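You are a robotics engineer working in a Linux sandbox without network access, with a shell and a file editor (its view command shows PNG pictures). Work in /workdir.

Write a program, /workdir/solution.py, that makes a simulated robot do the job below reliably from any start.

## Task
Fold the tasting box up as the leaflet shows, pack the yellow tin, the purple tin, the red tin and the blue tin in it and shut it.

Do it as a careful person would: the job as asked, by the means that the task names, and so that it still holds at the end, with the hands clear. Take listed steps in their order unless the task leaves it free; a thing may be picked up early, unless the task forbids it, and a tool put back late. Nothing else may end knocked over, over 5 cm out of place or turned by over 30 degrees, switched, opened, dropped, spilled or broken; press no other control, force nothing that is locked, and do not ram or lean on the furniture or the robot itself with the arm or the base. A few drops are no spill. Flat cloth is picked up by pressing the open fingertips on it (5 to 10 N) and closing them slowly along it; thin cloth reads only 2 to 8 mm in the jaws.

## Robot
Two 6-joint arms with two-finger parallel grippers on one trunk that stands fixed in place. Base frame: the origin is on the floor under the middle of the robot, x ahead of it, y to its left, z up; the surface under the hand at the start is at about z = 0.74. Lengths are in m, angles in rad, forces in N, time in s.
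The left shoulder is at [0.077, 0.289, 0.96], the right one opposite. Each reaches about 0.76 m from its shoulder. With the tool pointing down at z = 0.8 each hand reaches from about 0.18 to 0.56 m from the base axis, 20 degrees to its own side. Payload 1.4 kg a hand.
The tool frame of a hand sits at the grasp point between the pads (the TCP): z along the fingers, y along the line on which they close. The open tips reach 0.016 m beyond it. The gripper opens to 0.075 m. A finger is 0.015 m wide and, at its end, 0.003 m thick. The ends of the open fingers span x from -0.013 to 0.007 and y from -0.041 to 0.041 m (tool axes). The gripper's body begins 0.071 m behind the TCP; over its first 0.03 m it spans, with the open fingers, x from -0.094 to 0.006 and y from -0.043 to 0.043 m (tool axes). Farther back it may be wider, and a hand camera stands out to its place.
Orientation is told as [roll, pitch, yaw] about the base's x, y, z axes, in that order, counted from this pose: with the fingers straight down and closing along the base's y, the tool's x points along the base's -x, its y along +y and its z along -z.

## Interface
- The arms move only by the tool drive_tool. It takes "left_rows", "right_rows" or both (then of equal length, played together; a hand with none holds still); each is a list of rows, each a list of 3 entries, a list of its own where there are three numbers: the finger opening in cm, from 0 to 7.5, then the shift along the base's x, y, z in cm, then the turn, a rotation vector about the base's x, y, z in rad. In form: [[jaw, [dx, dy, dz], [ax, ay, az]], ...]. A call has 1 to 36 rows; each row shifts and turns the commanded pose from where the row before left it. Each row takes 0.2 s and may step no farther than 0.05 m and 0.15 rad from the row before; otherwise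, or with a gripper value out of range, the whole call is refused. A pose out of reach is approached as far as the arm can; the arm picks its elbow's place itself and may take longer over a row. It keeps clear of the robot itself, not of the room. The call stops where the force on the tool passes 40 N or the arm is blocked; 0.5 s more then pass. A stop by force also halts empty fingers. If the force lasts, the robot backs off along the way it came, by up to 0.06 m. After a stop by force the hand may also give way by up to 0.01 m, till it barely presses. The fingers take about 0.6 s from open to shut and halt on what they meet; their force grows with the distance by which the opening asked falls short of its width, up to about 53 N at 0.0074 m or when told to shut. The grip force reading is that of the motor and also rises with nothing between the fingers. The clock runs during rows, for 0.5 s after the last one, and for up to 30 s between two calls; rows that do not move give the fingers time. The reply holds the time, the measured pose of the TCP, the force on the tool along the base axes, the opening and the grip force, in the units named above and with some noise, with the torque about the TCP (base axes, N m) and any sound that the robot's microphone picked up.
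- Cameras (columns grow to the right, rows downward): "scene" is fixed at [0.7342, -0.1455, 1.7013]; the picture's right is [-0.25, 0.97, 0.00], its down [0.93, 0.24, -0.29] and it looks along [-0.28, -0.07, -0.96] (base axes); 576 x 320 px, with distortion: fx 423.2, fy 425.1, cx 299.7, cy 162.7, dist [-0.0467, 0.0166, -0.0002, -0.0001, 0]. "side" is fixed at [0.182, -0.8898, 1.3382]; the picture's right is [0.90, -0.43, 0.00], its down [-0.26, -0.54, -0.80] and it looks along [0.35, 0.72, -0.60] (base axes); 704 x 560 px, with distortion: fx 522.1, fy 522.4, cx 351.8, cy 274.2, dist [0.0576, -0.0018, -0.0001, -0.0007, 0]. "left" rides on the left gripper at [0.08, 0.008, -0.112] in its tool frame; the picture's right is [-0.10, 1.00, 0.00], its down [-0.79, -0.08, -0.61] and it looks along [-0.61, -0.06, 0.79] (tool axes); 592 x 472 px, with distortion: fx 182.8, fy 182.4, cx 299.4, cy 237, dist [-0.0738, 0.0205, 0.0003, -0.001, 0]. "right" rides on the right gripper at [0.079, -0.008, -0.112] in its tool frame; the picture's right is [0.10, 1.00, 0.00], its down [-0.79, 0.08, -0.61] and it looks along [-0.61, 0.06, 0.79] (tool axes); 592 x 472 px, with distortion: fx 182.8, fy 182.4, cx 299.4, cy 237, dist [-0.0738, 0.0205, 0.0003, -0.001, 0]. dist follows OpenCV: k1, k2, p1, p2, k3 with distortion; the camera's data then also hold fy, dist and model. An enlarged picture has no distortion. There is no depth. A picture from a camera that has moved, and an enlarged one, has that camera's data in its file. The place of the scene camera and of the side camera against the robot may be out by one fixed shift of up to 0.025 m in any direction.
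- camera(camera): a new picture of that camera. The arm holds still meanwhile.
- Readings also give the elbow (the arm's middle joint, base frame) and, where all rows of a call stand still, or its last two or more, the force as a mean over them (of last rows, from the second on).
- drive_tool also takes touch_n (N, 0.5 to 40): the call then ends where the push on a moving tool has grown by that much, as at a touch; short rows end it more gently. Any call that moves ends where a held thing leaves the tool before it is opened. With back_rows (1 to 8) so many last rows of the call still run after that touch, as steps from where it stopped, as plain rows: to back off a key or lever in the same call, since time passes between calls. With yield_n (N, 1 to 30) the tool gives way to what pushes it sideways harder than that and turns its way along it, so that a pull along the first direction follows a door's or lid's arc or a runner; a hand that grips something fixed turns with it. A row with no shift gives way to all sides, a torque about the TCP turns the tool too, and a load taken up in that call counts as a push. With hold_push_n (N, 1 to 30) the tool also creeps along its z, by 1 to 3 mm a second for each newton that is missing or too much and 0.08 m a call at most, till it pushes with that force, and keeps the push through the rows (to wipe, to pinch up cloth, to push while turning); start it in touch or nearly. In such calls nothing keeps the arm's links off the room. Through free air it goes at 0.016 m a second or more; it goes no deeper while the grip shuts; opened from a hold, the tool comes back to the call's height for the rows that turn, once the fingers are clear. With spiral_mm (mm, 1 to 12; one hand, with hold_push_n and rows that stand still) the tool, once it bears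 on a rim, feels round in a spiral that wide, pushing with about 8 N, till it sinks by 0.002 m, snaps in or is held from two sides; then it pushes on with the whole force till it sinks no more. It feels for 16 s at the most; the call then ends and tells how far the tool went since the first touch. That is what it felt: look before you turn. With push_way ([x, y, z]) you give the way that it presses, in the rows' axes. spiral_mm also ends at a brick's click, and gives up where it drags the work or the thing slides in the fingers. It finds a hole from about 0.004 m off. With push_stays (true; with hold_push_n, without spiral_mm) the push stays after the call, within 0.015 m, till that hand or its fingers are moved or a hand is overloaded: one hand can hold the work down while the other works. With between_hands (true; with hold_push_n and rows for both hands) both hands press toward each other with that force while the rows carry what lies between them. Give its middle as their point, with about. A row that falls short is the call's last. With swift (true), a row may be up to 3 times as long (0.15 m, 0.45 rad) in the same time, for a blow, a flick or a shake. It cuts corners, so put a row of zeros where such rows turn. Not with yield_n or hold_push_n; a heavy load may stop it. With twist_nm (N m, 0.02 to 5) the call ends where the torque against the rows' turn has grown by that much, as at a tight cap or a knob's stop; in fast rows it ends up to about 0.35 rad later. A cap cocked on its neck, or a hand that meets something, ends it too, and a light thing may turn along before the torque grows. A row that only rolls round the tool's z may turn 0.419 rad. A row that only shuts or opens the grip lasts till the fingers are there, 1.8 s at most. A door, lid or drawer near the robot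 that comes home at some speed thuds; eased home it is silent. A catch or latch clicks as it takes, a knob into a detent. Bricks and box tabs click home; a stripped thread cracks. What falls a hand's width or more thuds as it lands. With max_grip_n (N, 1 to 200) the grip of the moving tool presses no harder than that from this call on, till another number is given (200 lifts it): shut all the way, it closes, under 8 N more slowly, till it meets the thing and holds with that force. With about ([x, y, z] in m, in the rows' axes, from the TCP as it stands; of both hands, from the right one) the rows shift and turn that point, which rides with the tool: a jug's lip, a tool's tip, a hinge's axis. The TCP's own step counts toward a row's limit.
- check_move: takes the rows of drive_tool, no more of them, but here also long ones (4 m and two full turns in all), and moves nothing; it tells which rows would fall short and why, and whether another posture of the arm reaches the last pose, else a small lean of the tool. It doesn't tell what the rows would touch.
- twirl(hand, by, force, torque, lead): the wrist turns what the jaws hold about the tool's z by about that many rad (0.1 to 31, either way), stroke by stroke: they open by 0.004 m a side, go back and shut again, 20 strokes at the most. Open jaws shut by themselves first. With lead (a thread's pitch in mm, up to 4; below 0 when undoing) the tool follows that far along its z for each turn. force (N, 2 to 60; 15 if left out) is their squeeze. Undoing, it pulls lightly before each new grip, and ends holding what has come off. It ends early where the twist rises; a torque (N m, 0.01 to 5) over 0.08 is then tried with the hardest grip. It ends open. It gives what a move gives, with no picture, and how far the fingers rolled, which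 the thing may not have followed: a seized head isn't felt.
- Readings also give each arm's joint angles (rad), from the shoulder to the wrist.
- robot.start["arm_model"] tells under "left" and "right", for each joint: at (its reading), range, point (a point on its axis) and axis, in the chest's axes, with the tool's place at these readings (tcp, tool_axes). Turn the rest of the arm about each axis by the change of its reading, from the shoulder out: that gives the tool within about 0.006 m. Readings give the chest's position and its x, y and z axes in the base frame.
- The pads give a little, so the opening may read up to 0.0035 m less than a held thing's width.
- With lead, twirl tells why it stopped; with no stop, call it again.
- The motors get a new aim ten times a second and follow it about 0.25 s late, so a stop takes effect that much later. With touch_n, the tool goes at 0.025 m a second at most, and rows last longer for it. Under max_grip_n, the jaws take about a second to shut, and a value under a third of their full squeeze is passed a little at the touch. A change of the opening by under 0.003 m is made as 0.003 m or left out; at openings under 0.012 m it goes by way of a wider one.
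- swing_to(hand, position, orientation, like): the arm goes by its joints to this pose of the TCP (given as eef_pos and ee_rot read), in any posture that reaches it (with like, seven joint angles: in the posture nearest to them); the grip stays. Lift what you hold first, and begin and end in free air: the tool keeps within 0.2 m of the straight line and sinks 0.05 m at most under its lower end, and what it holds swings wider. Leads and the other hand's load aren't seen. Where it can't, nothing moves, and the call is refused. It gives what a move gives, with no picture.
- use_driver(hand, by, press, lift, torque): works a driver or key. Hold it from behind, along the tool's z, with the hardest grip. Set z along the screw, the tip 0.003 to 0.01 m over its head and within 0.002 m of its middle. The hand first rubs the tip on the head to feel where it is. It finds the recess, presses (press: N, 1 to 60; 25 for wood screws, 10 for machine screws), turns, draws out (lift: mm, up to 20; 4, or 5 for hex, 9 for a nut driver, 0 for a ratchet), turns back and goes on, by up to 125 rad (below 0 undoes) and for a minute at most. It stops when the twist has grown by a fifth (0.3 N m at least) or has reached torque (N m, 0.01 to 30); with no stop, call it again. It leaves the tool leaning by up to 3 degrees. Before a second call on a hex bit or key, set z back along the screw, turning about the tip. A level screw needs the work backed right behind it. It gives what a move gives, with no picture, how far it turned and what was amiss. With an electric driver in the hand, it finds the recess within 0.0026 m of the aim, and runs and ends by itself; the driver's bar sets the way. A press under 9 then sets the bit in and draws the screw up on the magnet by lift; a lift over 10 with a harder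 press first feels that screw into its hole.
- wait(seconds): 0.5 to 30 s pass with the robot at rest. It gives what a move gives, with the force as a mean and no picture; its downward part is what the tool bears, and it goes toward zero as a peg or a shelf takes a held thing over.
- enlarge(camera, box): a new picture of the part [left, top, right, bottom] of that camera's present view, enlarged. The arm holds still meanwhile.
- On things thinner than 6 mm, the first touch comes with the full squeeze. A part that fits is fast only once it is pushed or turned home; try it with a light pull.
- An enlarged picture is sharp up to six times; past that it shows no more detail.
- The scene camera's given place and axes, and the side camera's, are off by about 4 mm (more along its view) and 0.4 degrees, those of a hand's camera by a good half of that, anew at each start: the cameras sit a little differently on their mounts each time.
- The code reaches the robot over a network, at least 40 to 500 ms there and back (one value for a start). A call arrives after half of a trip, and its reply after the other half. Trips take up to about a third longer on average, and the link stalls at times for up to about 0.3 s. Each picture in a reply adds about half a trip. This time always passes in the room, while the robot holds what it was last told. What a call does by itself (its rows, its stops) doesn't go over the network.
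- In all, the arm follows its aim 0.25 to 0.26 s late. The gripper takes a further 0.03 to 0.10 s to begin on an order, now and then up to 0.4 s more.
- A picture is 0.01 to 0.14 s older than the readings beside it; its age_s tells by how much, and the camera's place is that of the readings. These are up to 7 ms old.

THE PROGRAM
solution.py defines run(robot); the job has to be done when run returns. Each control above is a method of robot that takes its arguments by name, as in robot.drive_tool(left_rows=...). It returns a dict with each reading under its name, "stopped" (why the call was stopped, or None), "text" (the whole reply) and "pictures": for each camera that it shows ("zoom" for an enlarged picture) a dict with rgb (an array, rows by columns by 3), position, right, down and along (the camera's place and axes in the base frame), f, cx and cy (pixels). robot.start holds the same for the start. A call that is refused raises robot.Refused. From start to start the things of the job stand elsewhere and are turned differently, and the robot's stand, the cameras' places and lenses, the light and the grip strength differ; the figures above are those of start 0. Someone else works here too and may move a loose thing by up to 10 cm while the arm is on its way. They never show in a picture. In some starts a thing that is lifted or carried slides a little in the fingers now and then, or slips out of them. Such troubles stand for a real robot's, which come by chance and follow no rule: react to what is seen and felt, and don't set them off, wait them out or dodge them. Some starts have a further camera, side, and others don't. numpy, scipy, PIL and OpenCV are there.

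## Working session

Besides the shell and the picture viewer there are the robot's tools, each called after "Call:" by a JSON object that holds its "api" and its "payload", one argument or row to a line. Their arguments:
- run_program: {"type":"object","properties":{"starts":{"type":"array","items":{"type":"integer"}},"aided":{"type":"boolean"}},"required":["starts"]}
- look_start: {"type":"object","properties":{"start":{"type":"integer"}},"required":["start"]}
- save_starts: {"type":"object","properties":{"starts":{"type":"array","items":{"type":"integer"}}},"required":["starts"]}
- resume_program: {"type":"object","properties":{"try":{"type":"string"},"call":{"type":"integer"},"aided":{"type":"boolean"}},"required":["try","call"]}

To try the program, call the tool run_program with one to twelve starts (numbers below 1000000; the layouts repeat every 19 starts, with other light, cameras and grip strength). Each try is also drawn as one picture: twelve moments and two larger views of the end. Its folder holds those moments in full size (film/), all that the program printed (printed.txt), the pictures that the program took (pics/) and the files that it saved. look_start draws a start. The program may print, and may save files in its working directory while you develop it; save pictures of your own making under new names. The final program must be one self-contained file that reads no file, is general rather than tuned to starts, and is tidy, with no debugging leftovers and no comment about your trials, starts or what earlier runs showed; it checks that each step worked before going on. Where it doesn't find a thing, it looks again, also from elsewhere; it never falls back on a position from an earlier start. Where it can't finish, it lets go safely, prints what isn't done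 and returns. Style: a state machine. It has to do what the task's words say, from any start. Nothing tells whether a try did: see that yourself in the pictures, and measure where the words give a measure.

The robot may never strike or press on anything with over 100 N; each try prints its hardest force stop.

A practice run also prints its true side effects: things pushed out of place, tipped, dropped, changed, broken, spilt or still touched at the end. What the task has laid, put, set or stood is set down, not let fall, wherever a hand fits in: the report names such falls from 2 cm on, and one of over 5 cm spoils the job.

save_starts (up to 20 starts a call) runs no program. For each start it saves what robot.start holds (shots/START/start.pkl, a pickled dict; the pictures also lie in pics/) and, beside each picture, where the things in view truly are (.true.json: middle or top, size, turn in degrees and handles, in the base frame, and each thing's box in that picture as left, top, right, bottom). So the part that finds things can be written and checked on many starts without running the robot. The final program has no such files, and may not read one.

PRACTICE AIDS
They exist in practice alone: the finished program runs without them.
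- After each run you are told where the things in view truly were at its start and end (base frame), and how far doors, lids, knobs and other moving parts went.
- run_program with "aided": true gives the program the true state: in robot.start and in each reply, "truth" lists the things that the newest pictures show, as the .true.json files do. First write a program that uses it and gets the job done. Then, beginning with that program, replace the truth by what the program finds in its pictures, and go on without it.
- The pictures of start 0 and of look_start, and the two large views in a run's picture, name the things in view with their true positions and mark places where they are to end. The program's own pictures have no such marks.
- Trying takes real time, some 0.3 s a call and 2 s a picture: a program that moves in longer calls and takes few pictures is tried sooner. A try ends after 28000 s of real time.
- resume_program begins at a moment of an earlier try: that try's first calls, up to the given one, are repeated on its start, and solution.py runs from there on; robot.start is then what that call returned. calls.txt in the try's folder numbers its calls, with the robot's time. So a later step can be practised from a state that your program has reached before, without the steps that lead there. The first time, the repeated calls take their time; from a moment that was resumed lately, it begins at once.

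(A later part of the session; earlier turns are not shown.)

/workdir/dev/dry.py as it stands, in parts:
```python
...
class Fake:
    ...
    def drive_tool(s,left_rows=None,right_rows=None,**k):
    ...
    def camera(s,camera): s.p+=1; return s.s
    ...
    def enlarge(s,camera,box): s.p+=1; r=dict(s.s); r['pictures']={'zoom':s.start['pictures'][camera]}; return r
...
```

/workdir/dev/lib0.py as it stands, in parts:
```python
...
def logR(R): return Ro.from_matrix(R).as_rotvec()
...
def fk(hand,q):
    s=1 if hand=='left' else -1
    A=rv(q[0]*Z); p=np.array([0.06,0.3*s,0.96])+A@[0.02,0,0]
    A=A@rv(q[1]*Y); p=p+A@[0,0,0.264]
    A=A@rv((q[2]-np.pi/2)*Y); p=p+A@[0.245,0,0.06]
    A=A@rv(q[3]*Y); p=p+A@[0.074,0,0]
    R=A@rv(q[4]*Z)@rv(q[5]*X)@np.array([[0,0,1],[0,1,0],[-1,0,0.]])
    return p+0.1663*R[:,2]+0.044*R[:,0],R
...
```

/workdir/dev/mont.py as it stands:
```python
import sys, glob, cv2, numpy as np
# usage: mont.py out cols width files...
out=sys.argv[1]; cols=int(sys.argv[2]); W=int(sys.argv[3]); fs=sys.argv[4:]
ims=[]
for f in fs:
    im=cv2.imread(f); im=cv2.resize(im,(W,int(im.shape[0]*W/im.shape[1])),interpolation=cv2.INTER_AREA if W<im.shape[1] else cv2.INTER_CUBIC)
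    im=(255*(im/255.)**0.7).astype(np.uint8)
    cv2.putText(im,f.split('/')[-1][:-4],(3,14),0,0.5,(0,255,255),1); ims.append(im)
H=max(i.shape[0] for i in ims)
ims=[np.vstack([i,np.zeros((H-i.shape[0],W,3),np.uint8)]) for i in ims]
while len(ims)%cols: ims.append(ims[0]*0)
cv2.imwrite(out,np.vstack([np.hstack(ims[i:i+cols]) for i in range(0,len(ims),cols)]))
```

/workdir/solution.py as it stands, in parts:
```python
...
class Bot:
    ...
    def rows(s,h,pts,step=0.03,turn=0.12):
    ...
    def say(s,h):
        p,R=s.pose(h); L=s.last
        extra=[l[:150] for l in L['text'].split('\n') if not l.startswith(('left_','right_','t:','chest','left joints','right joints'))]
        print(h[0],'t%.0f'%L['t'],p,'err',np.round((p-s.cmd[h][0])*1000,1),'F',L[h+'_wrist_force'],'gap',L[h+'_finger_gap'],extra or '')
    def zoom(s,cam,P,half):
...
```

View /workdir/start0/pics/000_side.png

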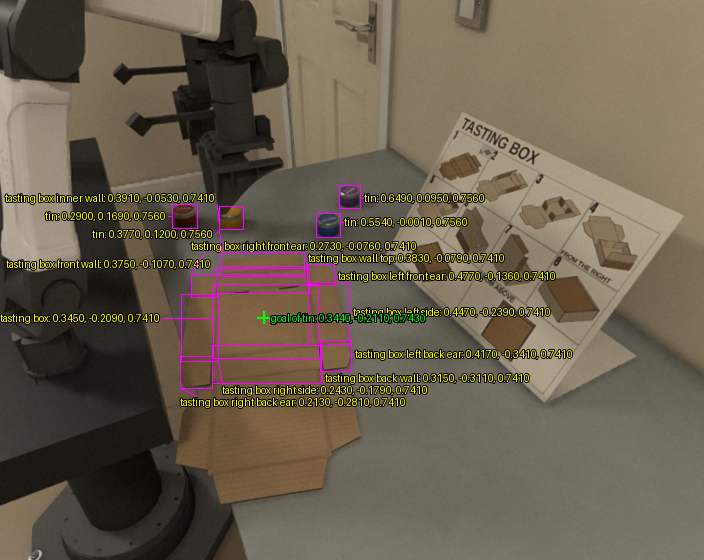

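```bash
cd /workdir; cat > dev/fitk.py <<'E'
import sys; sys.path.insert(0,'dev')
from lib0 import *
L=pickle.load(open('runs/024_start14/klog.pkl','rb'))
def jac(h,q):
    p,R=fk(h,q); J=np.zeros((6,6))
    for i in range(6):
        d=np.zeros(6); d[i]=1e-6; p2,R2=fk(h,q+d); J[:3,i]=(p2-p)/1e-6; J[3:,i]=logR(R2@R.T)/1e-6
    return J
T=[];D=[]
for h,qc,qm,ja,F,M in L:
    J=jac(h,qm); tau=J.T@np.r_[F,M]
    T.append(tau);D.append(qm-qc)
    print(h[0],np.round((qm-qc)*1000),np.round(tau,2),F)
T=np.array(T);D=np.array(D)
for i in range(6):
    A=np.c_[D[:,i],np.ones(len(D))]; k=np.linalg.lstsq(A,T[:,i],rcond=None)[0]; print(i,k,np.std(A@k-T[:,i]),np.std(T[:,i]))
print(L[0][2],L[0][3])
E
python3 dev/fitk.py
```

```text
r [-3. -6.  2.  1.  4. -1.] [-0.04  0.03 -0.06 -0.05  0.01 -0.02] [0.3, 0.1, -0.2]
r [ 10. -60.  -9.  70. -24.   1.] [ 1.07 -3.95 -0.57  1.09 -0.41  0.03] [-6.4, -1.7, 15.8]
r [ 30. -65. -23. 114. -43.  16.] [ 2.13 -5.19 -1.07  1.15 -0.34  0.08] [-9.4, -0.3, 20.0]
r [  2. -52. -26.  63. -87. -24.] [ 0.06 -4.18 -1.31  0.6  -1.02 -0.27] [-2.3, -2.1, 15.2]
r [ 23. -50. -15.  17. -47.   5.] [ 1.43 -3.57 -1.27  0.46 -0.27  0.02] [-5.0, 1.0, 12.4]
r [  1. -33. -14.  59. -51. -14.] [ 0.24 -3.11 -1.21  0.28 -0.69 -0.17] [-1.6, -0.6, 10.8]
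r [ 1.  8.  4. -7. -8. -2.] [-0.07  0.04 -0.02 -0.06 -0.04  0.02] [0.2, 0.0, -0.3]
r [-0. -5. -6. 12. -7.  0.] [0.19 0.03 0.13 0.11 0.08 0.03] [-0.5, 0.3, 0.2]
r [ -5. -46.  -3.  53.  18.   2.] [-0.52 -2.2  -0.09  0.97  0.41 -0.  ] [-1.4, -3.2, 8.6]
r [ -9. -41.  -2.  89.  46.  18.] [-0.52 -2.38 -0.13  1.16  0.44  0.02] [-1.2, -3.1, 9.1]
r [-24. -38. -26.  63.  51.  -1.] [-1.55 -3.57 -1.45  0.41  0.55  0.07] [1.9, -4.3, 11.5]
r [ -1. -25. -11.  20.  92.  16.] [ 0.29 -1.68 -0.66  0.33  0.72  0.1 ] [-0.3, 0.8, 5.3]
r [-12. -19. -12.  47.  50.  -2.] [-1.11 -2.06 -1.2   0.01  0.15  0.03] [2.3, -2.1, 5.8]
r [ 2. -2. 14. -7. -2.  5.] [ 0.27 -0.04 -0.18 -0.14  0.14  0.04] [0.0, 1.1, -0.2]
l [ -1.  -2. -15.  15.  -3.  -2.] [-0.32 -0.41 -0.07  0.16 -0.07  0.01] [-0.9, 0.1, 1.3]
l [  3. -46. -17.  60.  -1.   1.] [-0.48 -3.41 -0.95  0.75  0.32  0.02] [-2.7, 1.9, 9.7]
l [-18. -59.  -8.  78.   4.   9.] [-1.24 -3.66 -0.77  1.15  0.14  0.03] [-4.7, 1.9, 10.9]
l [ -3. -49. -21.  30.  45.   8.] [-0.39 -3.91 -1.75  0.26  0.57  0.11] [-1.3, 0.2, 10.0]
l [ -9. -44.  -4.  72.  54.  12.] [ 0.1  -2.58 -0.04  1.19  0.55  0.1 ] [-2.4, 4.0, 8.6]
l [-11. -33. -20.  28.  13.   3.] [-0.57 -3.2  -1.81 -0.13  0.31  0.07] [-0.9, -1.2, 7.6]
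l [-4. 10.  0.  4.  4.  0.] [-0.26  0.25  0.22  0.07 -0.14 -0.07] [-0.8, 0.0, -0.5]
l [-2. -7. -1.  8.  5.  2.] [ 0.03 -0.06  0.12  0.13 -0.03  0.01] [-0.3, 0.5, 0.4]
l [ -1. -34. -13.  47. -12.   1.] [ 0.38 -1.93 -0.38  0.54 -0.36  0.04] [-0.6, 2.4, 5.7]
l [ -0. -30. -18.  82. -56.   8.] [ 0.57 -2.69 -0.95  0.42 -0.53 -0.08] [0.3, 1.8, 7.3]
l [ 15. -40. -13.  12. -45. -12.] [ 0.79 -2.48 -0.88  0.38 -0.34 -0.01] [0.6, 2.2, 6.5]
l [  2. -35.  -2.  36. -23.   5.] [ 0.59 -1.77 -0.68  0.23 -0.3   0.  ] [0.7, 1.5, 4.6]
l [ -0.  -9. -23.   8. -50.  -5.] [-0.03 -0.99 -0.52 -0.03 -0.29 -0.06] [0.0, -0.2, 2.3]
l [-1.  4.  6. -3.  2. -1.] [ 0.    0.18 -0.   -0.1   0.05 -0.01] [0.2, -0.3, -0.6]
0 [65.1181  0.077 ] 0.29037165054089853 0.7567047617833438
1 [68.0262 -0.127 ] 0.5219897296529563 1.5724260089929407
2 [44.2431 -0.1918] 0.38339665007869844 0.5900627660704445
3 [11.0523 -0.0168] 0.24318317212685858 0.43416617149498515
4 [9.4471 0.0096] 0.1598140602335704 0.4088244444409191
5 [ 6.5982 -0.0055] 0.05303407175264841 0.07858658504573234
[ 0.9615  0.5378  2.09    0.3059 -0.2808 -0.4619] [0.962, 0.538, 0.0, 2.091, 0.305, 1.852, -0.461]
```

```bash
cd /workdir; cat > dev/lay.py <<'E'
import json,glob,numpy as np,cv2
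img=np.full((4*330,5*380,3),255,np.uint8)
for n in range(19):
    th={}
    for f in glob.glob(f'shots/{n}/pics/*.true.json'):
        for t in json.load(open(f))['things']: th[t['name'],str(t.get('centre'))]=t
    ox,oy=(n%5)*380,(n//5)*330
    P=lambda p:(int(ox+190-(p[1]+0.05)*340),int(oy+320-p[0]*380))
    for (k,_),t in th.items():
        if k=='tasting box':
            c=np.array(t['centre'][:2]);a=np.radians(t['yaw']-90);u=np.array([np.cos(a),np.sin(a)]);v=np.array([-u[1],u[0]])
            half=[(187,76),(138,83),(138,130),(-135,130),(-138,78),(-184,119),(-262,119),(-284,77),(-327,61)]
            pts=half+[(a,-b) for a,b in half[::-1]]
            cv2.polylines(img,[np.array([P(c+(u*a+v*b)/1000) for a,b in pts])],True,(0,80,160),1)
            cv2.polylines(img,[np.array([P(c+(u*a+v*b)*0.0815) for a,b in[(1,1),(1,-1),(-1,-1),(-1,1)]])],True,(0,80,160),1)
        elif 'tin' in k and 'tasting' not in k and 'goal' not in k: cv2.circle(img,P(t['centre']),9,(200,0,0),1)
        elif 'tasting box' not in k and 'centre' in t:
            c=np.array(t['centre'][:2]);a=np.radians(t.get('yaw',0));u=np.array([np.cos(a),np.sin(a)]);v=np.array([-u[1],u[0]]);s=t.get('size',[0.02,0.02])
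            cv2.polylines(img,[np.array([P(c+u*a*s[0]/2+v*b*s[1]/2) for a,b in[(1,1),(1,-1),(-1,-1),(-1,1)]])],True,(0,140,0),1)
            if n<2: print(n,k,t)
    for y in(.3,-.3): cv2.circle(img,P((.06,y)),4,(0,0,0),-1)
    cv2.line(img,P((.14,.42)),P((.14,-.42)),(0,0,0),1); cv2.drawMarker(img,P((.35,-.1)),(0,0,255),0,8)
    cv2.putText(img,str(n),(ox+5,oy+20),0,0.7,(0,0,0),2); cv2.rectangle(img,(ox,oy),(ox+380,oy+330),(200,200,200))
cv2.imwrite('dev/lay.png',img)
E
python3 dev/lay.py; cat dev/top.py | head -30
```

```text
import pickle, json, numpy as np, cv2, glob
def proj(p,P):
    q=P-np.array(p['position']); z=q@np.array(p['along']); x=(q@np.array(p['right']))/z; y=(q@np.array(p['down']))/z
    k=p.get('dist',[0]*5); r2=x*x+y*y; g=1+k[0]*r2+k[1]*r2*r2
    return (p['cx']+p['f']*x*g).astype(np.float32),(p['cy']+p.get('fy',p['f'])*y*g).astype(np.float32)
ims=[]
S=380
for s in range(19):
    d=pickle.load(open(f'shots/{s}/start.pkl','rb'))
    Yg,Xg=np.meshgrid(np.arange(0.55,-0.65,-1/S),np.arange(0.9,0.0,-1/S))
    P=np.stack([Xg,Yg,Xg*0+0.74],-1)
    a=cv2.remap(d['pictures']['scene']['rgb'][:,:,::-1].copy(),*proj(d['pictures']['scene'],P),cv2.INTER_LINEAR)
    b=cv2.remap(d['pictures']['side']['rgb'][:,:,::-1].copy(),*proj(d['pictures']['side'],P),cv2.INTER_LINEAR)
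    im=np.where((a.max(2)<55)[...,None]&(b.max(2)>a.max(2))[...,None],b,a)
    im=(255*(im/255.)**0.7).astype(np.uint8)
    for x in(0.2,0.4,0.6): cv2.line(im,(0,int((0.9-x)*S)),(im.shape[1],int((0.9-x)*S)),(0,200,0),1)
    for y in(-0.3,0,0.3): cv2.line(im,(int((0.55-y)*S),0),(int((0.55-y)*S),im.shape[0]),(0,200,0),1)
    cv2.putText(im,str(s),(5,25),0,0.9,(0,255,255),2); ims.append(im)
ims.append(ims[0]*0)
cv2.imwrite('dev/m.png',np.vstack([np.hstack(ims[i*4:i*4+4]) for i in range(5)]))
```

View /workdir/dev/lay.png

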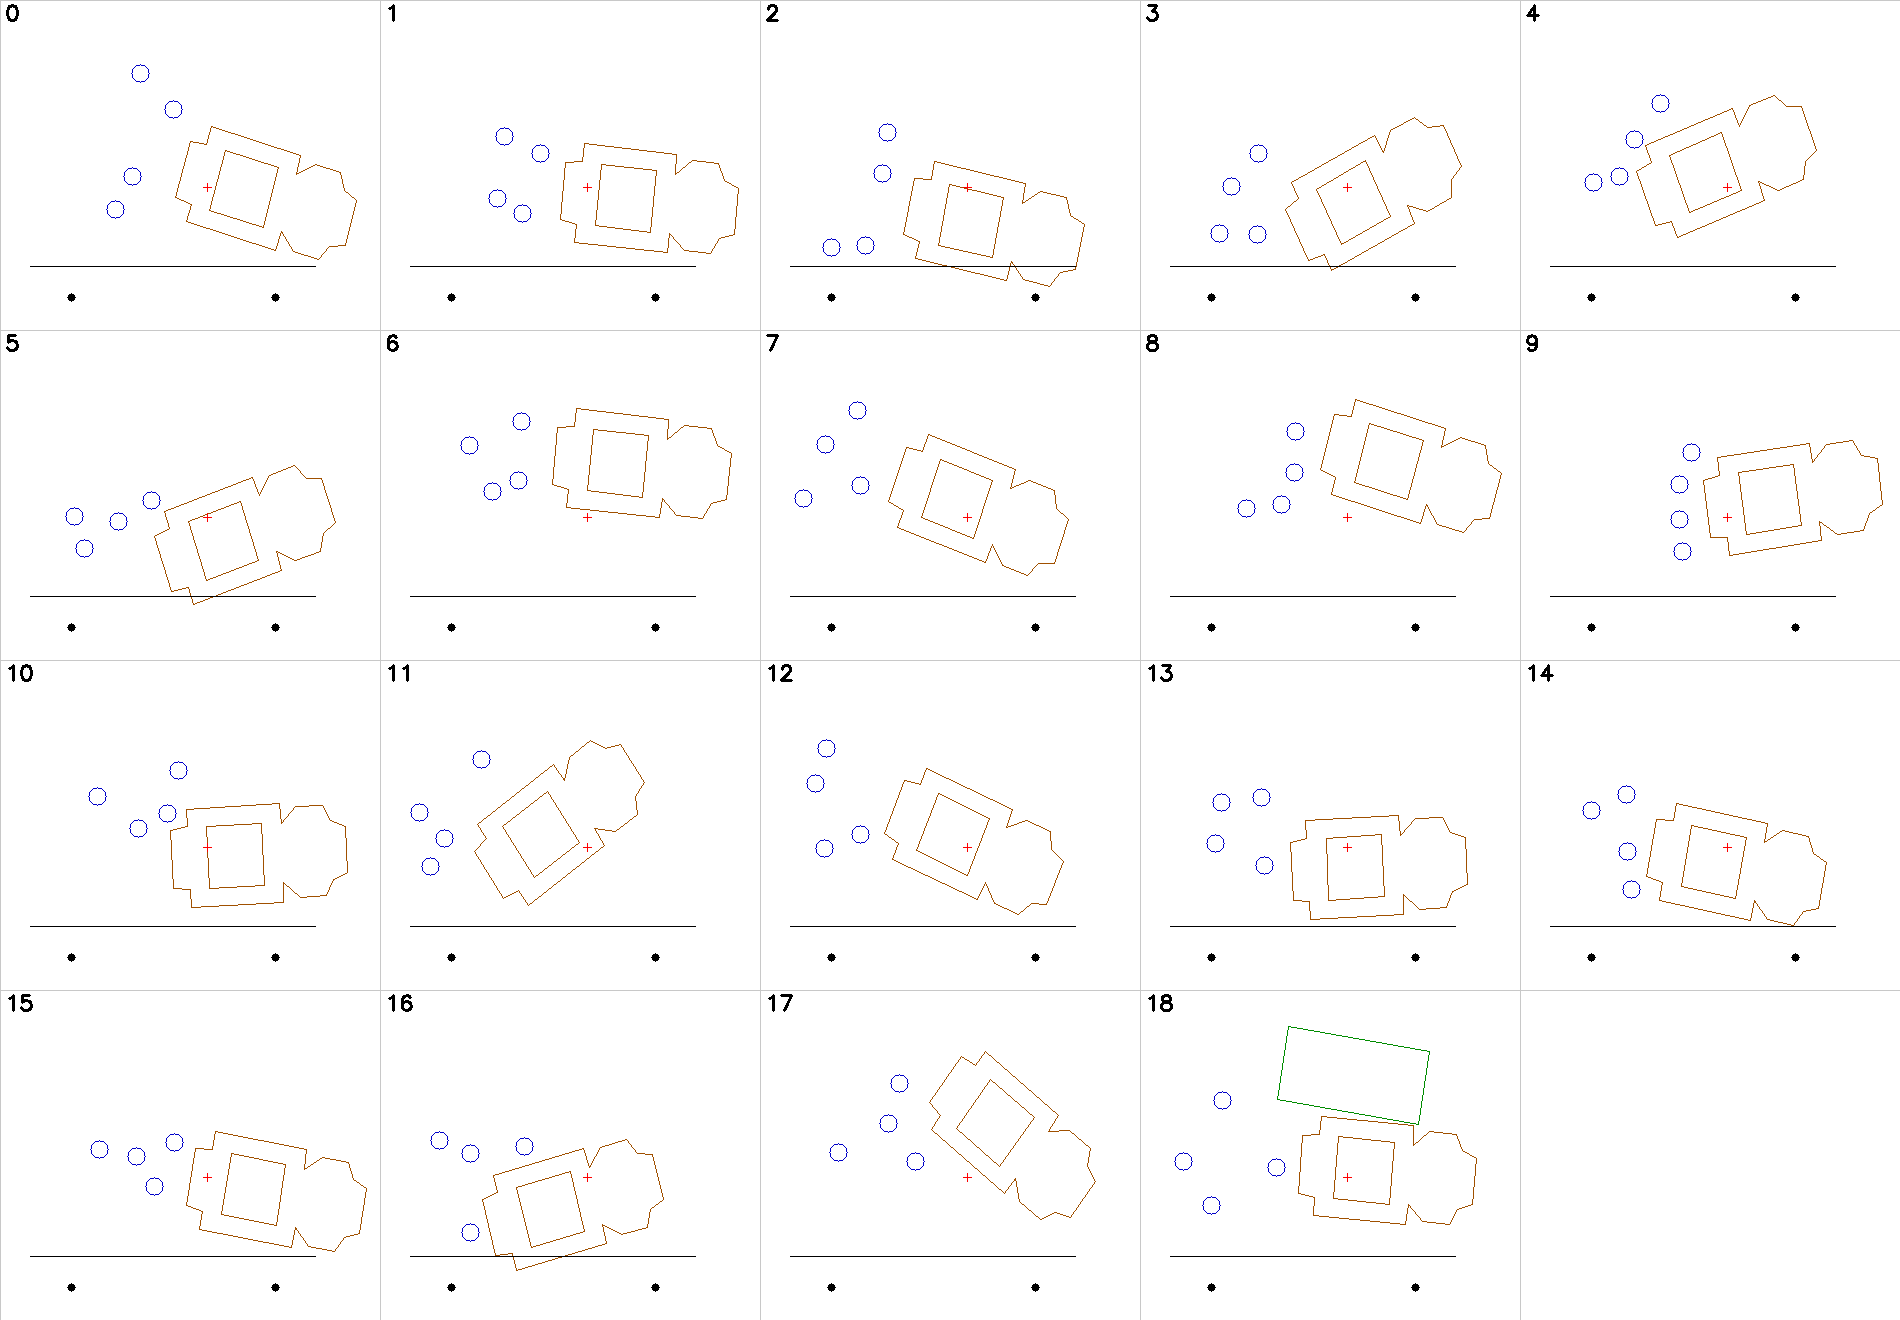

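```bash
mkdir -p /workdir/src && cd /workdir && cat > src/a_arm.py <<'E'
"""Folds the tasting box, packs the four tins in it and shuts it."""
import cv2
import numpy as np
from scipy.optimize import least_squares
from scipy.spatial.transform import Rotation

X, Y, Z = np.eye(3)
MM = 0.001
DEG = np.pi / 180
TABLE = 0.74
DOWN = np.diag([-1.0, 1.0, -1.0])


class Trouble(Exception):
    """A step did not work."""


def turn(vector):
    return cv2.Rodrigues(np.asarray(vector, float))[0]


def turn_of(matrix):
    return Rotation.from_matrix(matrix).as_rotvec()


def unit(vector):
    return np.asarray(vector, float) / np.linalg.norm(vector)


def heading(angle):
    return np.array([np.cos(angle), np.sin(angle), 0.0])


def wrap(angle):
    return (angle + np.pi) % (2 * np.pi) - np.pi


# ---------------------------------------------------------------- the arms

JOINT_LOW = np.array([-2.58, -1.53, 0.45, -1.535, -1.535, -2.059])
JOINT_HIGH = np.array([2.58, 2.05, 3.054, 1.535, 1.535, 2.059])
JOINT_STIFFNESS = np.array([80.0, 80.0, 80.0, 10.0, 10.0, 10.0])
UPPER_ARM, FOREARM, FOREARM_RISE, WRIST = 0.264, 0.245, 0.06, 0.074
WRIST_TO_TCP = np.array([0.044, 0.0, 0.1663])
TIP = 0.016
OPEN = 0.075
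ROW_TIME = 0.2


class Pose:
    """Place p and axes R of a TCP."""

    def __init__(self, p, R):
        self.p, self.R = np.array(p, float), np.array(R, float)

    @staticmethod
    def of_tip(tip, R):
        return Pose(tip - TIP * R[:, 2], R)

    @property
    def tip(self):
        return self.p + TIP * self.R[:, 2]

    def shifted(self, shift):
        return Pose(self.p + shift, self.R)

    def turned(self, vector, about):
        R = turn(vector)
        return Pose(about + R @ (self.p - about), R @ self.R)

    def toward(self, other, share):
        R = turn(share * turn_of(other.R @ self.R.T)) @ self.R
        return Pose.of_tip(self.tip + share * (other.tip - self.tip), R)

    def distance(self, other):
        return np.linalg.norm(other.p - self.p), np.linalg.norm(turn_of(other.R @ self.R.T))


def tool_axes(closing, pointing=-Z):
    """Axes of a tool whose fingers point one way and close along another."""
    z = unit(pointing)
    y = unit(closing - z * (closing @ z))
    return np.column_stack([np.cross(y, z), y, z])


def hand_balls(side, jaw):
    """Balls (x, y, z, radius; tool axes) that cover a hand."""
    finger = [(4, 13, 1.3, 3), (-3, 13, 1.3, 3), (3, 3, 2.5, 4), (-13, 3, 2.5, 4), (-5, 3, 2.5, 4), (2, -10, 4, 5),
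              (-24, -10, 4, 5), (-11, -10, 4, 5), (0, -25, 7, 7), (-18, -25, 7, 7), (-36, -25, 7, 7), (-3, -42, 11, 10),
              (-27, -42, 11, 10), (-50, -42, 10, 9), (-6, -62, 14, 13), (-32, -62, 14, 13), (-58, -62, 14, 13),
              (-85, -66, 13, 11)]
    balls = [(x, s * (jaw / MM / 2 + y), z, r) for s in (-1, 1) for x, z, y, r in finger]
    balls += [(x, y, -81, 13) for x in (-82, -57, -31, -6) for y in (-34, 0, 34)]
    balls += [(-44, 0, z, 30) for z in (-110, -135, -160, -175)] + [(-82, 0, -100, 16)]
    balls += [(x, 8 * side, -125, 8) for x in (0, 20, 40, 60)] + [(88, 8 * side, -121, 17)]
    return np.array(balls) * MM


def gap_between(first, second):
    apart = np.linalg.norm(first[:, None, :3] - second[None, :, :3], axis=2)
    return (apart - first[:, None, 3] - second[None, :, 3]).min()


def gap_to_trunk(balls):
    outside = np.maximum(np.maximum(balls[:, :3] - [0.14, 0.42, 0.84], [-0.1, -0.42, 0.78] - balls[:, :3]), 0)
    return (np.linalg.norm(outside, axis=1) - balls[:, 3]).min()


class Kinematics:
    """Geometry and springiness of one arm; side is 1 for the left and -1 for the right."""

    def __init__(self, side):
        self.side = side
        self.root = np.array([0.06, 0.3 * side, 0.96])

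    def joints(self, pose):
        """Joint angles that reach a pose, or None."""
        wrist = pose.p - pose.R @ WRIST_TO_TCP - self.root
        swing = np.arctan2(wrist[1], wrist[0])
        axes = turn(-swing * Z) @ pose.R
        lean = np.arcsin(np.clip(axes[1, 2], -1, 1))
        pitch = (np.arctan2(-axes[2, 2], axes[0, 2]) + np.pi / 2) % (2 * np.pi) - np.pi / 2
        x = (turn(pitch * Y) @ turn(lean * Z)).T @ axes[:, 0]
        out = np.hypot(wrist[0], wrist[1]) - 0.02 - WRIST * np.cos(pitch)
        up = wrist[2] + WRIST * np.sin(pitch)
        lower, span = np.hypot(FOREARM, FOREARM_RISE), np.hypot(out, up)
        at_shoulder = (UPPER_ARM ** 2 + span ** 2 - lower ** 2) / (2 * UPPER_ARM * span)
        at_elbow = (UPPER_ARM ** 2 + lower ** 2 - span ** 2) / (2 * UPPER_ARM * lower)
        if max(abs(at_shoulder), abs(at_elbow)) > 1:
            return None
        shoulder = np.arctan2(out, up) - np.arccos(at_shoulder)
        elbow = np.arccos(-at_elbow) + np.arctan2(FOREARM_RISE, FOREARM)
        return np.array([swing, shoulder, elbow, pitch - shoulder - elbow + np.pi / 2, lean, np.arctan2(x[1], -x[2])])

    def links(self, q):
        """A point on each joint and the axes of the link beyond it."""
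        offsets = [self.root, 0.02 * X, UPPER_ARM * Z, np.array([FOREARM, 0, FOREARM_RISE]), WRIST * X, 0 * X]
        turns = [q[0] * Z, q[1] * Y, (q[2] - np.pi / 2) * Y, q[3] * Y, q[4] * Z, q[5] * X]
        p, R, out = np.zeros(3), np.eye(3), []
        for offset, vector in zip(offsets, turns):
            p, R = p + R @ offset, R @ turn(vector)
            out.append((p, R))
        return out

    def pose(self, q):
        p, R = self.links(q)[-1]
        R = np.column_stack([-R[:, 2], R[:, 1], R[:, 0]])
        return Pose(p + R @ WRIST_TO_TCP, R)

    def margin(self, pose):
        """How far (rad) the nearest joint is from its stop at a pose; negative out of reach."""
        q = self.joints(pose)
        return -1.0 if q is None else min((q - JOINT_LOW).min(), (JOINT_HIGH - q).min())

    def loaded(self, pose, force, point):
        """The pose to command so that the soft arm stands at pose and pushes with force at a point of the tool."""
        q = self.joints(pose)
        if q is None or not force.any():
            return pose
        at = pose.p + pose.R @ point
        torque = [R[:, axis] @ np.cross(at - p, force) for (p, R), axis in zip(self.links(q), (2, 1, 1, 1, 2, 0))]
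        return self.pose(np.clip(q + torque / JOINT_STIFFNESS, JOINT_LOW, JOINT_HIGH))

    def balls(self, pose, jaw):
        """Balls (base frame) that cover the hand and the forearm."""
        hand = hand_balls(self.side, jaw)
        hand[:, :3] = pose.p + hand[:, :3] @ pose.R.T
        q = self.joints(pose)
        if q is None:
            return hand
        (elbow, A), (bend, B), (wrist, _) = self.links(q)[2:5]
        points = [wrist + B @ (0.06 * Z), wrist + B @ (0.03 * Z), bend + B @ [0.035, 0, 0.04], bend + 0.015 * B[:, 1],
                  bend - 0.015 * B[:, 1], elbow]
        points += [bend + t * (elbow + A @ [0.03, 0, 0.06] - bend) for t in np.linspace(0.15, 1, 6)]
        return np.vstack([hand, np.c_[points, np.full(len(points), 0.036)]])


class Arm(Kinematics):
    """One arm: moves are queued with to(), arc(), swing() and stay(), and played by go()."""

    def __init__(self, body, name, side):
        super().__init__(side)
        self.body, self.name = body, name
        self.rows = []
        self.jaw = min(OPEN, self.gap)
        self.give_up()

    @property
    def now(self):
        reading = self.body.reading
        tilt = Rotation.from_euler("xyz", reading[self.name + "_ee_rot"]).as_matrix()
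        return Pose(reading[self.name + "_eef_pos"], tilt @ DOWN)

    @property
    def gap(self):
        return self.body.reading[self.name + "_finger_gap"]

    @property
    def grip(self):
        return self.body.reading[self.name + "_grip_force"]

    @property
    def force(self):
        return np.array(self.body.reading[self.name + "_wrist_force"])

    def give_up(self):
        """After a stop the robot aims at where it is."""
        self.aim = self.command = self.now
        self.push, self.point = np.zeros(3), TIP * Z

    def queue(self, aim, jaw, push, point):
        command = self.loaded(aim, push, point)
        shift, vector = command.p - self.command.p, turn_of(command.R @ self.command.R.T)
        parts = int(max(np.linalg.norm(shift) / 0.048, np.linalg.norm(vector) / 0.145)) + 1
        self.rows += [[float(np.clip(jaw, 0, OPEN) * 100), (shift * 100 / parts).tolist(), (vector / parts).tolist()]] * parts
        self.aim, self.command, self.jaw, self.push, self.point = aim, command, jaw, push, point

    def to(self, aim=None, jaw=None, speed=0.12, spin=0.6, push=None, point=None, rows=1):
        """Goes straight to aim, while the push (N, at a point of the tool) changes evenly to the one given."""
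        start, old_push, old_point = self.aim, self.push, self.point
        aim = start if aim is None else aim
        jaw = self.jaw if jaw is None else jaw
        push = old_push if push is None else push + np.zeros(3)
        point = old_point if point is None else point
        length, angle = start.distance(aim)
        time = max(length / speed, angle / spin, np.linalg.norm(push - old_push) / 30)
        count = max(rows, int(np.ceil(time / ROW_TIME - 1e-6)))
        for t in np.arange(1, count + 1) / count:
            self.queue(start.toward(aim, t), jaw, old_push + t * (push - old_push), old_point + t * (point - old_point))
        return self

    def by(self, shift, **how):
        return self.to(self.aim.shifted(shift), **how)

    def stay(self, seconds, jaw=None):
        return self.to(jaw=jaw, rows=int(round(seconds / ROW_TIME)))

    def joint_path(self, start, aim):
        first, last = self.joints(start), self.joints(aim)
        if first is None or last is None:
            raise Trouble("the %s arm cannot reach there" % self.name)
        count = int(np.abs(last - first).max() / 0.1) + 1
        return [self.pose(first + t * (last - first)) for t in np.arange(1, count + 1) / count]

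    def swing(self, aim, jaw=None):
        """Goes to aim by the joints."""
        for pose in self.joint_path(self.aim, aim):
            self.queue(pose, self.jaw if jaw is None else jaw, np.zeros(3), self.point)
        return self

    def go(self, **options):
        return self.body.go(**options)


class Body:
    """The robot with its two arms and its newest reading."""

    def __init__(self, robot):
        self.robot, self.reading = robot, robot.start
        self.left, self.right = self.arms = Arm(self, "left", 1), Arm(self, "right", -1)

    def other(self, arm):
        return self.left if arm is self.right else self.right

    def go(self, **options):
        """Plays the queued rows of both arms; tells whether all of them were played."""
        moving = [arm for arm in self.arms if arm.rows]
        count = max([len(arm.rows) for arm in moving], default=0)
        tracks = {}
        for arm in moving:
            tracks[arm.name + "_rows"] = arm.rows + [[arm.rows[-1][0], [0, 0, 0], [0, 0, 0]]] * (count - len(arm.rows))
            arm.rows = []
        for first in range(0, count, 36):
            self.reading = self.robot.drive_tool(**{key: rows[first:first + 36] for key, rows in tracks.items()}, **options)
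            if self.reading["stopped"] or "out of reach" in self.reading["text"]:
                for arm in moving:
                    arm.give_up()
                return False
        return True
E
cat > dev/dbg.py <<'E'


# ---- development helpers
import pickle
np.set_printoptions(precision=3, suppress=True, linewidth=170)
_go = Body.go
def _loud_go(self, **o):
    ok = _go(self, **o)
    if not ok:
        print('STOP t%.0f' % self.reading['t'], self.reading['stopped'], [l[:200] for l in self.reading['text'].split('\n') if not l.startswith(('left_', 'right_', 't:', 'chest', 'left joints', 'right joints'))])
    return ok
Body.go = _loud_go
_queue = Arm.queue
_warned = [0]
def _loud_queue(self, aim, jaw, push, point):
    _queue(self, aim, jaw, push, point)
    o = self.body.other(self); A = self.balls(aim, max(jaw, min(self.gap, 0.02)))
    g = (self.margin(aim), gap_to_trunk(A), gap_between(A, o.balls(o.aim, o.jaw)))
    if (g[0] < 0.0 or g[1] < 0.025 or g[2] < 0.012) and _warned[0] < 25:
        _warned[0] += 1; print('!!', self.name, aim.tip, np.array(g), self.joints(aim))
Arm.queue = _loud_queue
LOG = []
def truth(body, cam='scene', tag='', zoom=None):
    if zoom is not None:
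        p = body.robot.start['pictures'].get(cam) or body.robot.camera(camera=cam)['pictures'][cam]
        q = np.array(zoom[0]) - p['position']; z = q @ p['along']; H, W = p['rgb'].shape[:2]
        x, y = p['cx'] + p['f'] * (q @ p['right']) / z, p['cy'] + p['f'] * (q @ p['down']) / z; w = p['f'] * zoom[1] / z
        r = body.robot.enlarge(camera=cam, box=[int(max(0, x - w * W / H)), int(max(0, y - w)), int(min(W, x + w * W / H)), int(min(H, y + w))])
    else:
        r = body.robot.camera(camera=cam)
    body.reading = r
    th = {t['name'].replace('tasting box ', ''): t for t in r['truth']}
    b = th.get('tasting box')
    print('  TRUE', tag, 't%.0f' % r['t'], b and (b['centre'], b['yaw'] - 90, b['tilt']), ' '.join('%s=%.0f' % (''.join(w[0] for w in k.split()), t['now']) for k, t in th.items() if 'now' in t and abs(t['now']) > 0.5))
    LOG.append(dict(tag=tag, cam=cam, reply=r)); pickle.dump(LOG, open('log.pkl', 'wb'))
    return th, r['truth']
def true_box(things):
    t = [t for t in things if t['name'] == 'tasting box'][0]
    return Box(t['centre'][0], t['centre'][1], (t['yaw'] - 90) * DEG)
E
cat > src/c_box.py <<'E'


# ---------------------------------------------------------------- the box

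CARD = 3 * MM


class Box:
    """Where the base of the box lies: u points to its front wall, v to its right side."""

    def __init__(self, x, y, yaw):
        self.centre, self.yaw = np.array([x, y, TABLE]), yaw
        self.u, self.v = heading(yaw), heading(yaw + np.pi / 2)

    def at(self, u, v, z=0.0):
        """The point with these box coordinates (mm)."""
        return self.centre + (u * self.u + v * self.v + z * Z) * MM


class Crease:
    """A crease that lies on the table, as a hand straddles it: one finger inside it, the other beyond its flap."""

    def __init__(self, place, out, length, flip):
        self.place, self.out, self.length, self.flip = place, out, length, flip
        self.axis = np.cross(out, Z)

    def pose(self, inside, height, roll, gap):
        """The inner fingertip stands inside the crease by inside; roll lifts the outer finger."""
        R = turn(roll * self.axis) @ tool_axes(self.flip * self.out)
        return Pose.of_tip(self.place - inside * self.out + height * Z + R[:, 1] * self.flip * gap / 2, R)

    def read(self, pose, gap):
        tip = pose.tip - pose.R[:, 1] * self.flip * gap / 2 - self.place
        return -tip @ self.out, tip[2], np.arcsin(pose.R[2, 1] * self.flip)

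    def finger(self, gap, share=1.0):
        """The inner fingertip in tool axes, or a point that share of the way from the middle to it."""
        return np.array([0, -self.flip * share * gap / 2, TIP])
E
cat > dev/f1.py <<'E'

def show(arm, cr, tag):
    a, z, r = cr.read(arm.now, arm.gap)
    print('%-8s t%.0f a %.1f z %.1f psi %.1f g %.1f Fg %.1f F %.0f %.0f' % (tag, arm.body.reading['t'], a / MM, z / MM, r / DEG, arm.gap / MM, arm.grip, arm.force @ cr.out, arm.force[2]))

def plant(arm, cr, inside, height, roll, press):
    """Stands both fingertips on their ground."""
    arm.to(cr.pose(inside, height + 6 * MM, roll, OPEN), jaw=OPEN, speed=0.06, push=0).go()
    miss = inside - cr.read(arm.now, OPEN)[0]
    arm.to(cr.pose(inside + miss, height - 3 * MM, roll, OPEN), speed=0.02).to(push=-press * Z, point=cr.finger(OPEN, 0)).go()
    show(arm, cr, 'down')
    for share in (0, 0.7):
        arm.to(arm.now, point=cr.finger(OPEN, share), rows=2).go()
        show(arm, cr, 'settle')
    return cr.read(arm.now, arm.gap)

def roll_up(arm, cr, inside, height, level, gaps, to_roll, press, spin, limit, **o):
    n = int(abs(to_roll) / spin / ROW_TIME) + 1
    for t in np.arange(1, n + 1) / n:
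        gap = gaps[0] + t * (gaps[1] - gaps[0]); roll = t * to_roll
        arm.to(cr.pose(inside[0] + t * (inside[1] - inside[0]), height, level + roll, gap), jaw=limit, spin=9, push=turn(roll / 3 * cr.axis) @ (-press * Z), point=cr.finger(gap))
    return arm.go(**o)

def raise_flap(body, arm, cr, name):
    L = cr.length; start = OPEN - L - 6 * MM
    height, level = CARD, -2.3 * DEG
    arm.swing(cr.pose(start, 0.06, level, OPEN), jaw=OPEN).go()
    for cycle in range(5):
        press = 22 if cycle == 0 else 16
        inside, height, level = plant(arm, cr, start, height, level, press)
        g = L + inside
        if cycle == 0:
            arm.to(cr.pose(inside, height, level, g), jaw=L + 4 * MM, point=cr.finger(g, 0.75), rows=4).go(max_grip_n=14); show(arm, cr, 'close')
            g = arm.gap; inside = cr.read(arm.now, g)[0]
            roll_up(arm, cr, (inside, inside), height, level, (g, g - 2 * MM), 18 * DEG, press, 0.09, L + 2 * MM); show(arm, cr, 'roll')
        else:
            arm.to(cr.pose(inside, height, level, g - 3 * MM), jaw=0.03, point=cr.finger(g, 0.9), rows=5).go(max_grip_n=10); show(arm, cr, 'close')
            truth(body, arm.name, 'closed')
            g = arm.gap; inside = cr.read(arm.now, g)[0]
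            roll_up(arm, cr, (inside, 3 * MM), height, level, (g, L - 3 * MM), 42 * DEG, press, 0.2, 0.03); show(arm, cr, 'roll')
        truth(body, arm.name, 'rolled')
        if arm.gap < 0.033:
            roll = 30 * DEG
            arm.to(cr.pose(2 * MM, height, level + roll, CARD), jaw=0, point=cr.finger(0), push=-8 * Z, speed=0.03).stay(0.6).go(max_grip_n=30); show(arm, cr, 'pinch')
            truth(body, arm.name, 'pinched')
            return height, level
        inside, _, roll = cr.read(arm.now, arm.gap)
        arm.stay(1.0)
        arm.to(cr.pose(inside + 4 * MM, height + 2 * MM, roll, OPEN), jaw=OPEN, push=0, rows=4).to(cr.pose(start, height + 6 * MM, level, OPEN)).go(max_grip_n=200)
        truth(body, arm.name, 'open')

def run(robot):
    body = Body(robot); box = true_box(robot.start['truth']); R = body.right
    body.left.swing(Pose([0.3, 0.28, 0.92], DOWN)).go()
    for s in (1, -1):
        cr = Crease(box.at(0, s * 81.5), s * box.v, 50 * MM, s)
        height, level = raise_flap(body, R, cr, 'side')
        if s == 1:
            R.to(cr.pose(1.5 * MM, height + 2 * MM, level, CARD), push=-2 * Z, spin=0.4).go(); show(R, cr, 'upright')
            box = Box(0.35, -0.12, 86 * DEG); cr = Crease(box.at(0, s * 81.5), s * box.v, 50 * MM, s)
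            R.to(cr.pose(1.5 * MM, height + 2 * MM, level, CARD), push=0, speed=0.06, spin=0.25).go(); show(R, cr, 'drag')
            truth(body, 'right', 'dragged')
        R.to(cr.pose(2 * MM, height + 1 * MM, level + 48 * DEG, CARD), push=-8 * Z, spin=0.4).stay(4).go(); show(R, cr, 'over')
        truth(body, 'right', 'over')
        R.to(cr.pose(2 * MM, height + 2 * MM, level + 5 * DEG, CARD), push=0, spin=0.5).stay(0.6, jaw=0.03).by(0.08 * Z).go(max_grip_n=200)
        box = true_box(truth(body, 'right', 'done')[1])
E
cat > dev/mk.sh <<'E'
#!/bin/bash
cd /workdir; cat src/a_arm.py src/c_box.py dev/dbg.py "$@" > solution.py
E
chmod +x dev/mk.sh; dev/mk.sh dev/f1.py; python3 dev/dry.py 7
```

```text
!! right [ 0.305 -0.037  0.551] [-0.083  0.106  0.286] [ 0.611  1.924  0.367  1.327  0.581 -0.755]
!! right [ 0.306 -0.038  0.552] [-1.     0.236  0.331] None
!! right [ 0.307 -0.038  0.553] [-1.     0.24   0.334] None
!! right [ 0.309 -0.039  0.554] [-1.     0.245  0.337] None
!! right [ 0.31  -0.039  0.555] [-1.     0.249  0.34 ] None
!! right [ 0.313 -0.04   0.55 ] [-1.     0.249  0.34 ] None
!! right [ 0.316 -0.041  0.546] [-1.     0.248  0.341] None
!! right [ 0.319 -0.042  0.542] [-1.     0.248  0.342] None
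!! right [ 0.322 -0.043  0.537] [-1.     0.248  0.343] None
!! right [ 0.322 -0.043  0.537] [-1.     0.248  0.343] None
!! right [ 0.322 -0.043  0.537] [-1.     0.248  0.343] None
!! right [ 0.322 -0.043  0.537] [-1.     0.248  0.343] None
dry: calls 37 pics 15 t 84
```

Call:
{"api": "run_program", "payload": {
  "starts": [7],
  "aided": true
}}

```text
start 7: the program crashed; ended at 18 s after 9 calls; force stops 0; side effects: tasting box is still touched; picture: runs/025_start7/film.png
truly, at the start (base frame, m): tasting box middle [0.398, -0.071, 0.741], turned 160.0 degrees; tin middle [0.63, 0.222, 0.756], turned 114.0 degrees; tasting box inside top [0.397, -0.072, 0.743], turned 160.0 degrees; tin middle [0.432, 0.213, 0.756], turned -101.0 degrees; tin middle [0.398, 0.382, 0.756], turned 32.0 degrees; tin middle [0.54, 0.317, 0.756], turned -172.0 degrees; tasting box right side middle [0.297, -0.034, 0.741], turned to -0.0 degrees (shut 90.0, open 0.0); tasting box right back ear middle [0.261, -0.134, 0.741], turned to 0.0 degrees (shut 90.0, open 0.0); tasting box right front ear middle [0.334, 0.067, 0.741], turned to -0.0 degrees (shut 90.0, open 0.0); tasting box back wall middle [0.361, -0.171, 0.741], turned to -0.0 degrees (shut 90.0, open 0.0); tasting box front wall middle [0.434, 0.03, 0.741], turned to -0.0 degrees (shut 90.0, open 0.0); tasting box right lid wing middle [0.235, -0.237, 0.741], turned to 0.0 degrees (shut 90.0, open 0.0); tasting box wall top middle [0.444, 0.056, 0.741], turned to -0.0 degrees (shut 90.0, open 0.0); tasting box inner wall middle [0.453, 0.083, 0.741], turned to -0.0 degrees (shut 90.0, open 0.0); tasting box lid middle [0.327, -0.267, 0.741], turned to -0.0 degrees (shut 90.0, open 0.0);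 tasting box left side middle [0.498, -0.107, 0.741], turned to -0.0 degrees (shut 90.0, open 0.0)
truly, at the end (base frame, m): tasting box middle [0.397, -0.07, 0.741], turned 160.0 degrees; tin middle [0.63, 0.222, 0.756], turned 114.0 degrees; tasting box inside top [0.396, -0.072, 0.743], turned 160.0 degrees; tin middle [0.432, 0.213, 0.756], turned -101.0 degrees; tin middle [0.398, 0.382, 0.756], turned 32.0 degrees; tin middle [0.54, 0.317, 0.756], turned -172.0 degrees; tasting box right side middle [0.296, -0.034, 0.741], turned to 0.0 degrees (shut 90.0, open 0.0); tasting box right back ear middle [0.26, -0.134, 0.742], turned to 0.0 degrees (shut 90.0, open 0.0); tasting box right front ear middle [0.333, 0.067, 0.742], turned to 0.1 degrees (shut 90.0, open 0.0); tasting box back wall middle [0.36, -0.171, 0.741], turned to 0.0 degrees (shut 90.0, open 0.0); tasting box front wall middle [0.433, 0.03, 0.742], turned to 0.0 degrees (shut 90.0, open 0.0); tasting box wall top middle [0.443, 0.057, 0.742], turned to -0.0 degrees (shut 90.0, open 0.0); tasting box left side middle [0.497, -0.106, 0.742], turned to 0.0 degrees (shut 90.0, open 0.0); tasting box inner wall middle [0.452, 0.083, 0.742], turned to -0.0 degrees (shut 90.0, open 0.0); tasting box right lid wing middle [0.234, -0.236, 0.741], turned to 0.0 degrees (shut 90.0, open 0.0); tasting box left back ear middle [0.461, -0.206, 0.742], turned to 0.0 degrees (shut 90.0, open 0.0)
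truly, parts that move: tasting box right side turns from 90 (shut) to 0 (open) degrees: -0 at the start, -0.4 to -0 on the way, 0 at the end; tasting box right back ear turns from 90 (shut) to 0 (open) degrees: 0 at the start, 0 to 0 on the way, 0 at the end; tasting box right front ear turns from 90 (shut) to 0 (open) degrees: -0 at the start, -0 to 0.1 on the way, 0.1 at the end; tasting box back wall turns from 90 (shut) to 0 (open) degrees: -0 at the start, -0 to -0 on the way, 0 at the end; tasting box front wall turns from 90 (shut) to 0 (open) degrees: -0 at the start, -0 to -0 on the way, 0 at the end; tasting box right lid wing turns from 90 (shut) to 0 (open) degrees: 0 at the start, 0 to 0 on the way, 0 at the end; tasting box wall top turns from 90 (shut) to 0 (open) degrees: -0 at the start, -0 to -0 on the way, -0 at the end; tasting box inner wall turns from 90 (shut) to 0 (open) degrees: -0 at the start, -0 to -0 on the way, -0 at the end
down     t10 a 16.8 z 2.1 psi -0.8 g 74.5 Fg 0.1 F -3 24
settle   t11 a 17.0 z 0.8 psi 0.4 g 74.8 Fg 0.1 F -2 23
settle   t12 a 16.4 z -0.3 psi 1.4 g 74.5 Fg 0.0 F -3 19
close    t13 a 13.0 z -0.5 psi 1.7 g 61.8 Fg 4.6 F -2 22
roll     t18 a 11.9 z -0.0 psi 18.0 g 51.3 Fg 0.2 F -0 21
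Traceback (most recent call last):
  File "solution.py", line 413, in run
    height, level = raise_flap(body, R, cr, 'side')
                    ~~~~~~~~~~^^^^^^^^^^^^^^^^^^^^^
  File "solution.py", line 397, in raise_flap
    truth(body, arm.name, 'rolled')
    ~~~~~^^^^^^^^^^^^^^^^^^^^^^^^^^
  File "solution.py", line 351, in truth
    print('  TRUE', tag, 't%.0f' % r['t'], b and (b['centre'], b['yaw'] - 90, b['tilt']), ' '.join('%s=%.0f' % (''.join(w[0] for w in k.split()), t['now']) for k, t in th.items() if 'now' in t and abs(t['now']) > 0.5))
                                   ~^^^^^
KeyError: 't'
```

```bash
cd /workdir; ls runs/; ls runs/025_start7/pics runs/019*/pics | head -60; python3 - <<'E'
import pickle
d=pickle.load(open('shots/7/start.pkl','rb'))
print([k for k in d]); 
for k,p in d['pictures'].items(): print(k,{a:(b if a!='rgb' else b.shape) for a,b in p.items()})
E
python3 dev/mont.py dev/m.png 4 490 $(for i in 0 1 2 3 5 6 8 9 10 11 13 15 16 17 18 7; do ls shots/$i/pics/*right.png; done)
```

```text
002_start0
003_start6
004_start14
005_start14
006_start14
007_start14
008_start14
009_start14
010_start14
011_start4
012_start8
013_start7
014_start14
015_start14
016_start18
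017_start9
018_start9
019_start9
020_start14
021_start14
022_start9
023_start9
024_start14
025_start7
runs/019_start9/pics:
000_left.json
000_left.png
000_right.json
000_right.png
000_scene.json
000_scene.png
000_side.json
000_side.png
006_right.json
006_right.png
011_right.json
011_right.png
014_right.json
014_right.png
016_right.json
016_right.png
019_right.json
019_right.png
021_right.json
021_right.png
024_right.json
024_right.png
026_right.json
026_right.png
029_right.json
029_right.png
031_right.json
031_right.png
034_right.json
034_right.png
036_right.json
036_right.png
039_right.json
039_right.png
040_zoom.json
040_zoom.png
042_right.json
042_right.png

runs/025_start7/pics:
000_left.json
000_left.png
000_right.json
000_right.png
000_scene.json
000_scene.png
000_side.json
000_side.png
012_right.json
012_right.png
['stopped', 'text', 't', 'left_eef_pos', 'left_ee_rot', 'left_wrist_force', 'left_ft_torque', 'left_finger_gap', 'left_grip_force', 'left_joint angles', 'left_elbow', 'right_eef_pos', 'right_ee_rot', 'right_wrist_force', 'right_ft_torque', 'right_finger_gap', 'right_grip_force', 'right_joint angles', 'right_elbow', 'chest position', 'chest axes', 'pictures', 'arm_model']
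scene {'position': array([0.629 , 0.0647, 1.8113]), 'right': array([0.0964, 0.9953, 0.    ]), 'down': array([ 0.9608, -0.0931, -0.2612]), 'along': array([-0.26  ,  0.0252, -0.9653]), 'f': 425.2, 'cx': 299.7, 'cy': 162.7, 'fy': 427.2, 'dist': array([-0.0467,  0.0166, -0.0002, -0.0001,  0.    ]), 'model': 'radial', 'age_s': 0.107, 'rgb': (320, 576, 3)}
right {'position': array([ 0.1894, -0.0504,  1.0639]), 'right': array([-0.1009,  0.9949,  0.0089]), 'down': array([0.7876, 0.0744, 0.6117]), 'along': array([ 0.6079,  0.0688, -0.7911]), 'f': 182.8, 'cx': 299.4, 'cy': 237.0, 'fy': 182.4, 'dist': array([-0.0738,  0.0205,  0.0003, -0.001 ,  0.    ]), 'model': 'radial', 'age_s': 0.02, 'rgb': (472, 592, 3)}
left {'position': array([0.1311, 0.5198, 1.0921]), 'right': array([0.0964, 0.9953, 0.0108]), 'down': array([ 0.7888, -0.0831,  0.609 ]), 'along': array([ 0.6071, -0.0502, -0.7931]), 'f': 182.8, 'cx': 299.4, 'cy': 237.0, 'fy': 182.4, 'dist': array([-0.0738,  0.0205,  0.0003, -0.001 ,  0.    ]), 'model': 'radial', 'age_s': 0.022, 'rgb': (472, 592, 3)}
side {'position': array([-0.1518, -0.962 ,  2.1241]), 'right': array([ 0.8744, -0.4853,  0.    ]), 'down': array([-0.3694, -0.6656, -0.6484]), 'along': array([ 0.3146,  0.567 , -0.7613]), 'f': 752.5, 'cx': 351.8, 'cy': 274.2, 'fy': 752.9, 'dist': array([ 0.0576, -0.0018, -0.0001, -0.0007,  0.    ]), 'model': 'radial', 'age_s': 0.114, 'rgb': (560, 704, 3)}
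```

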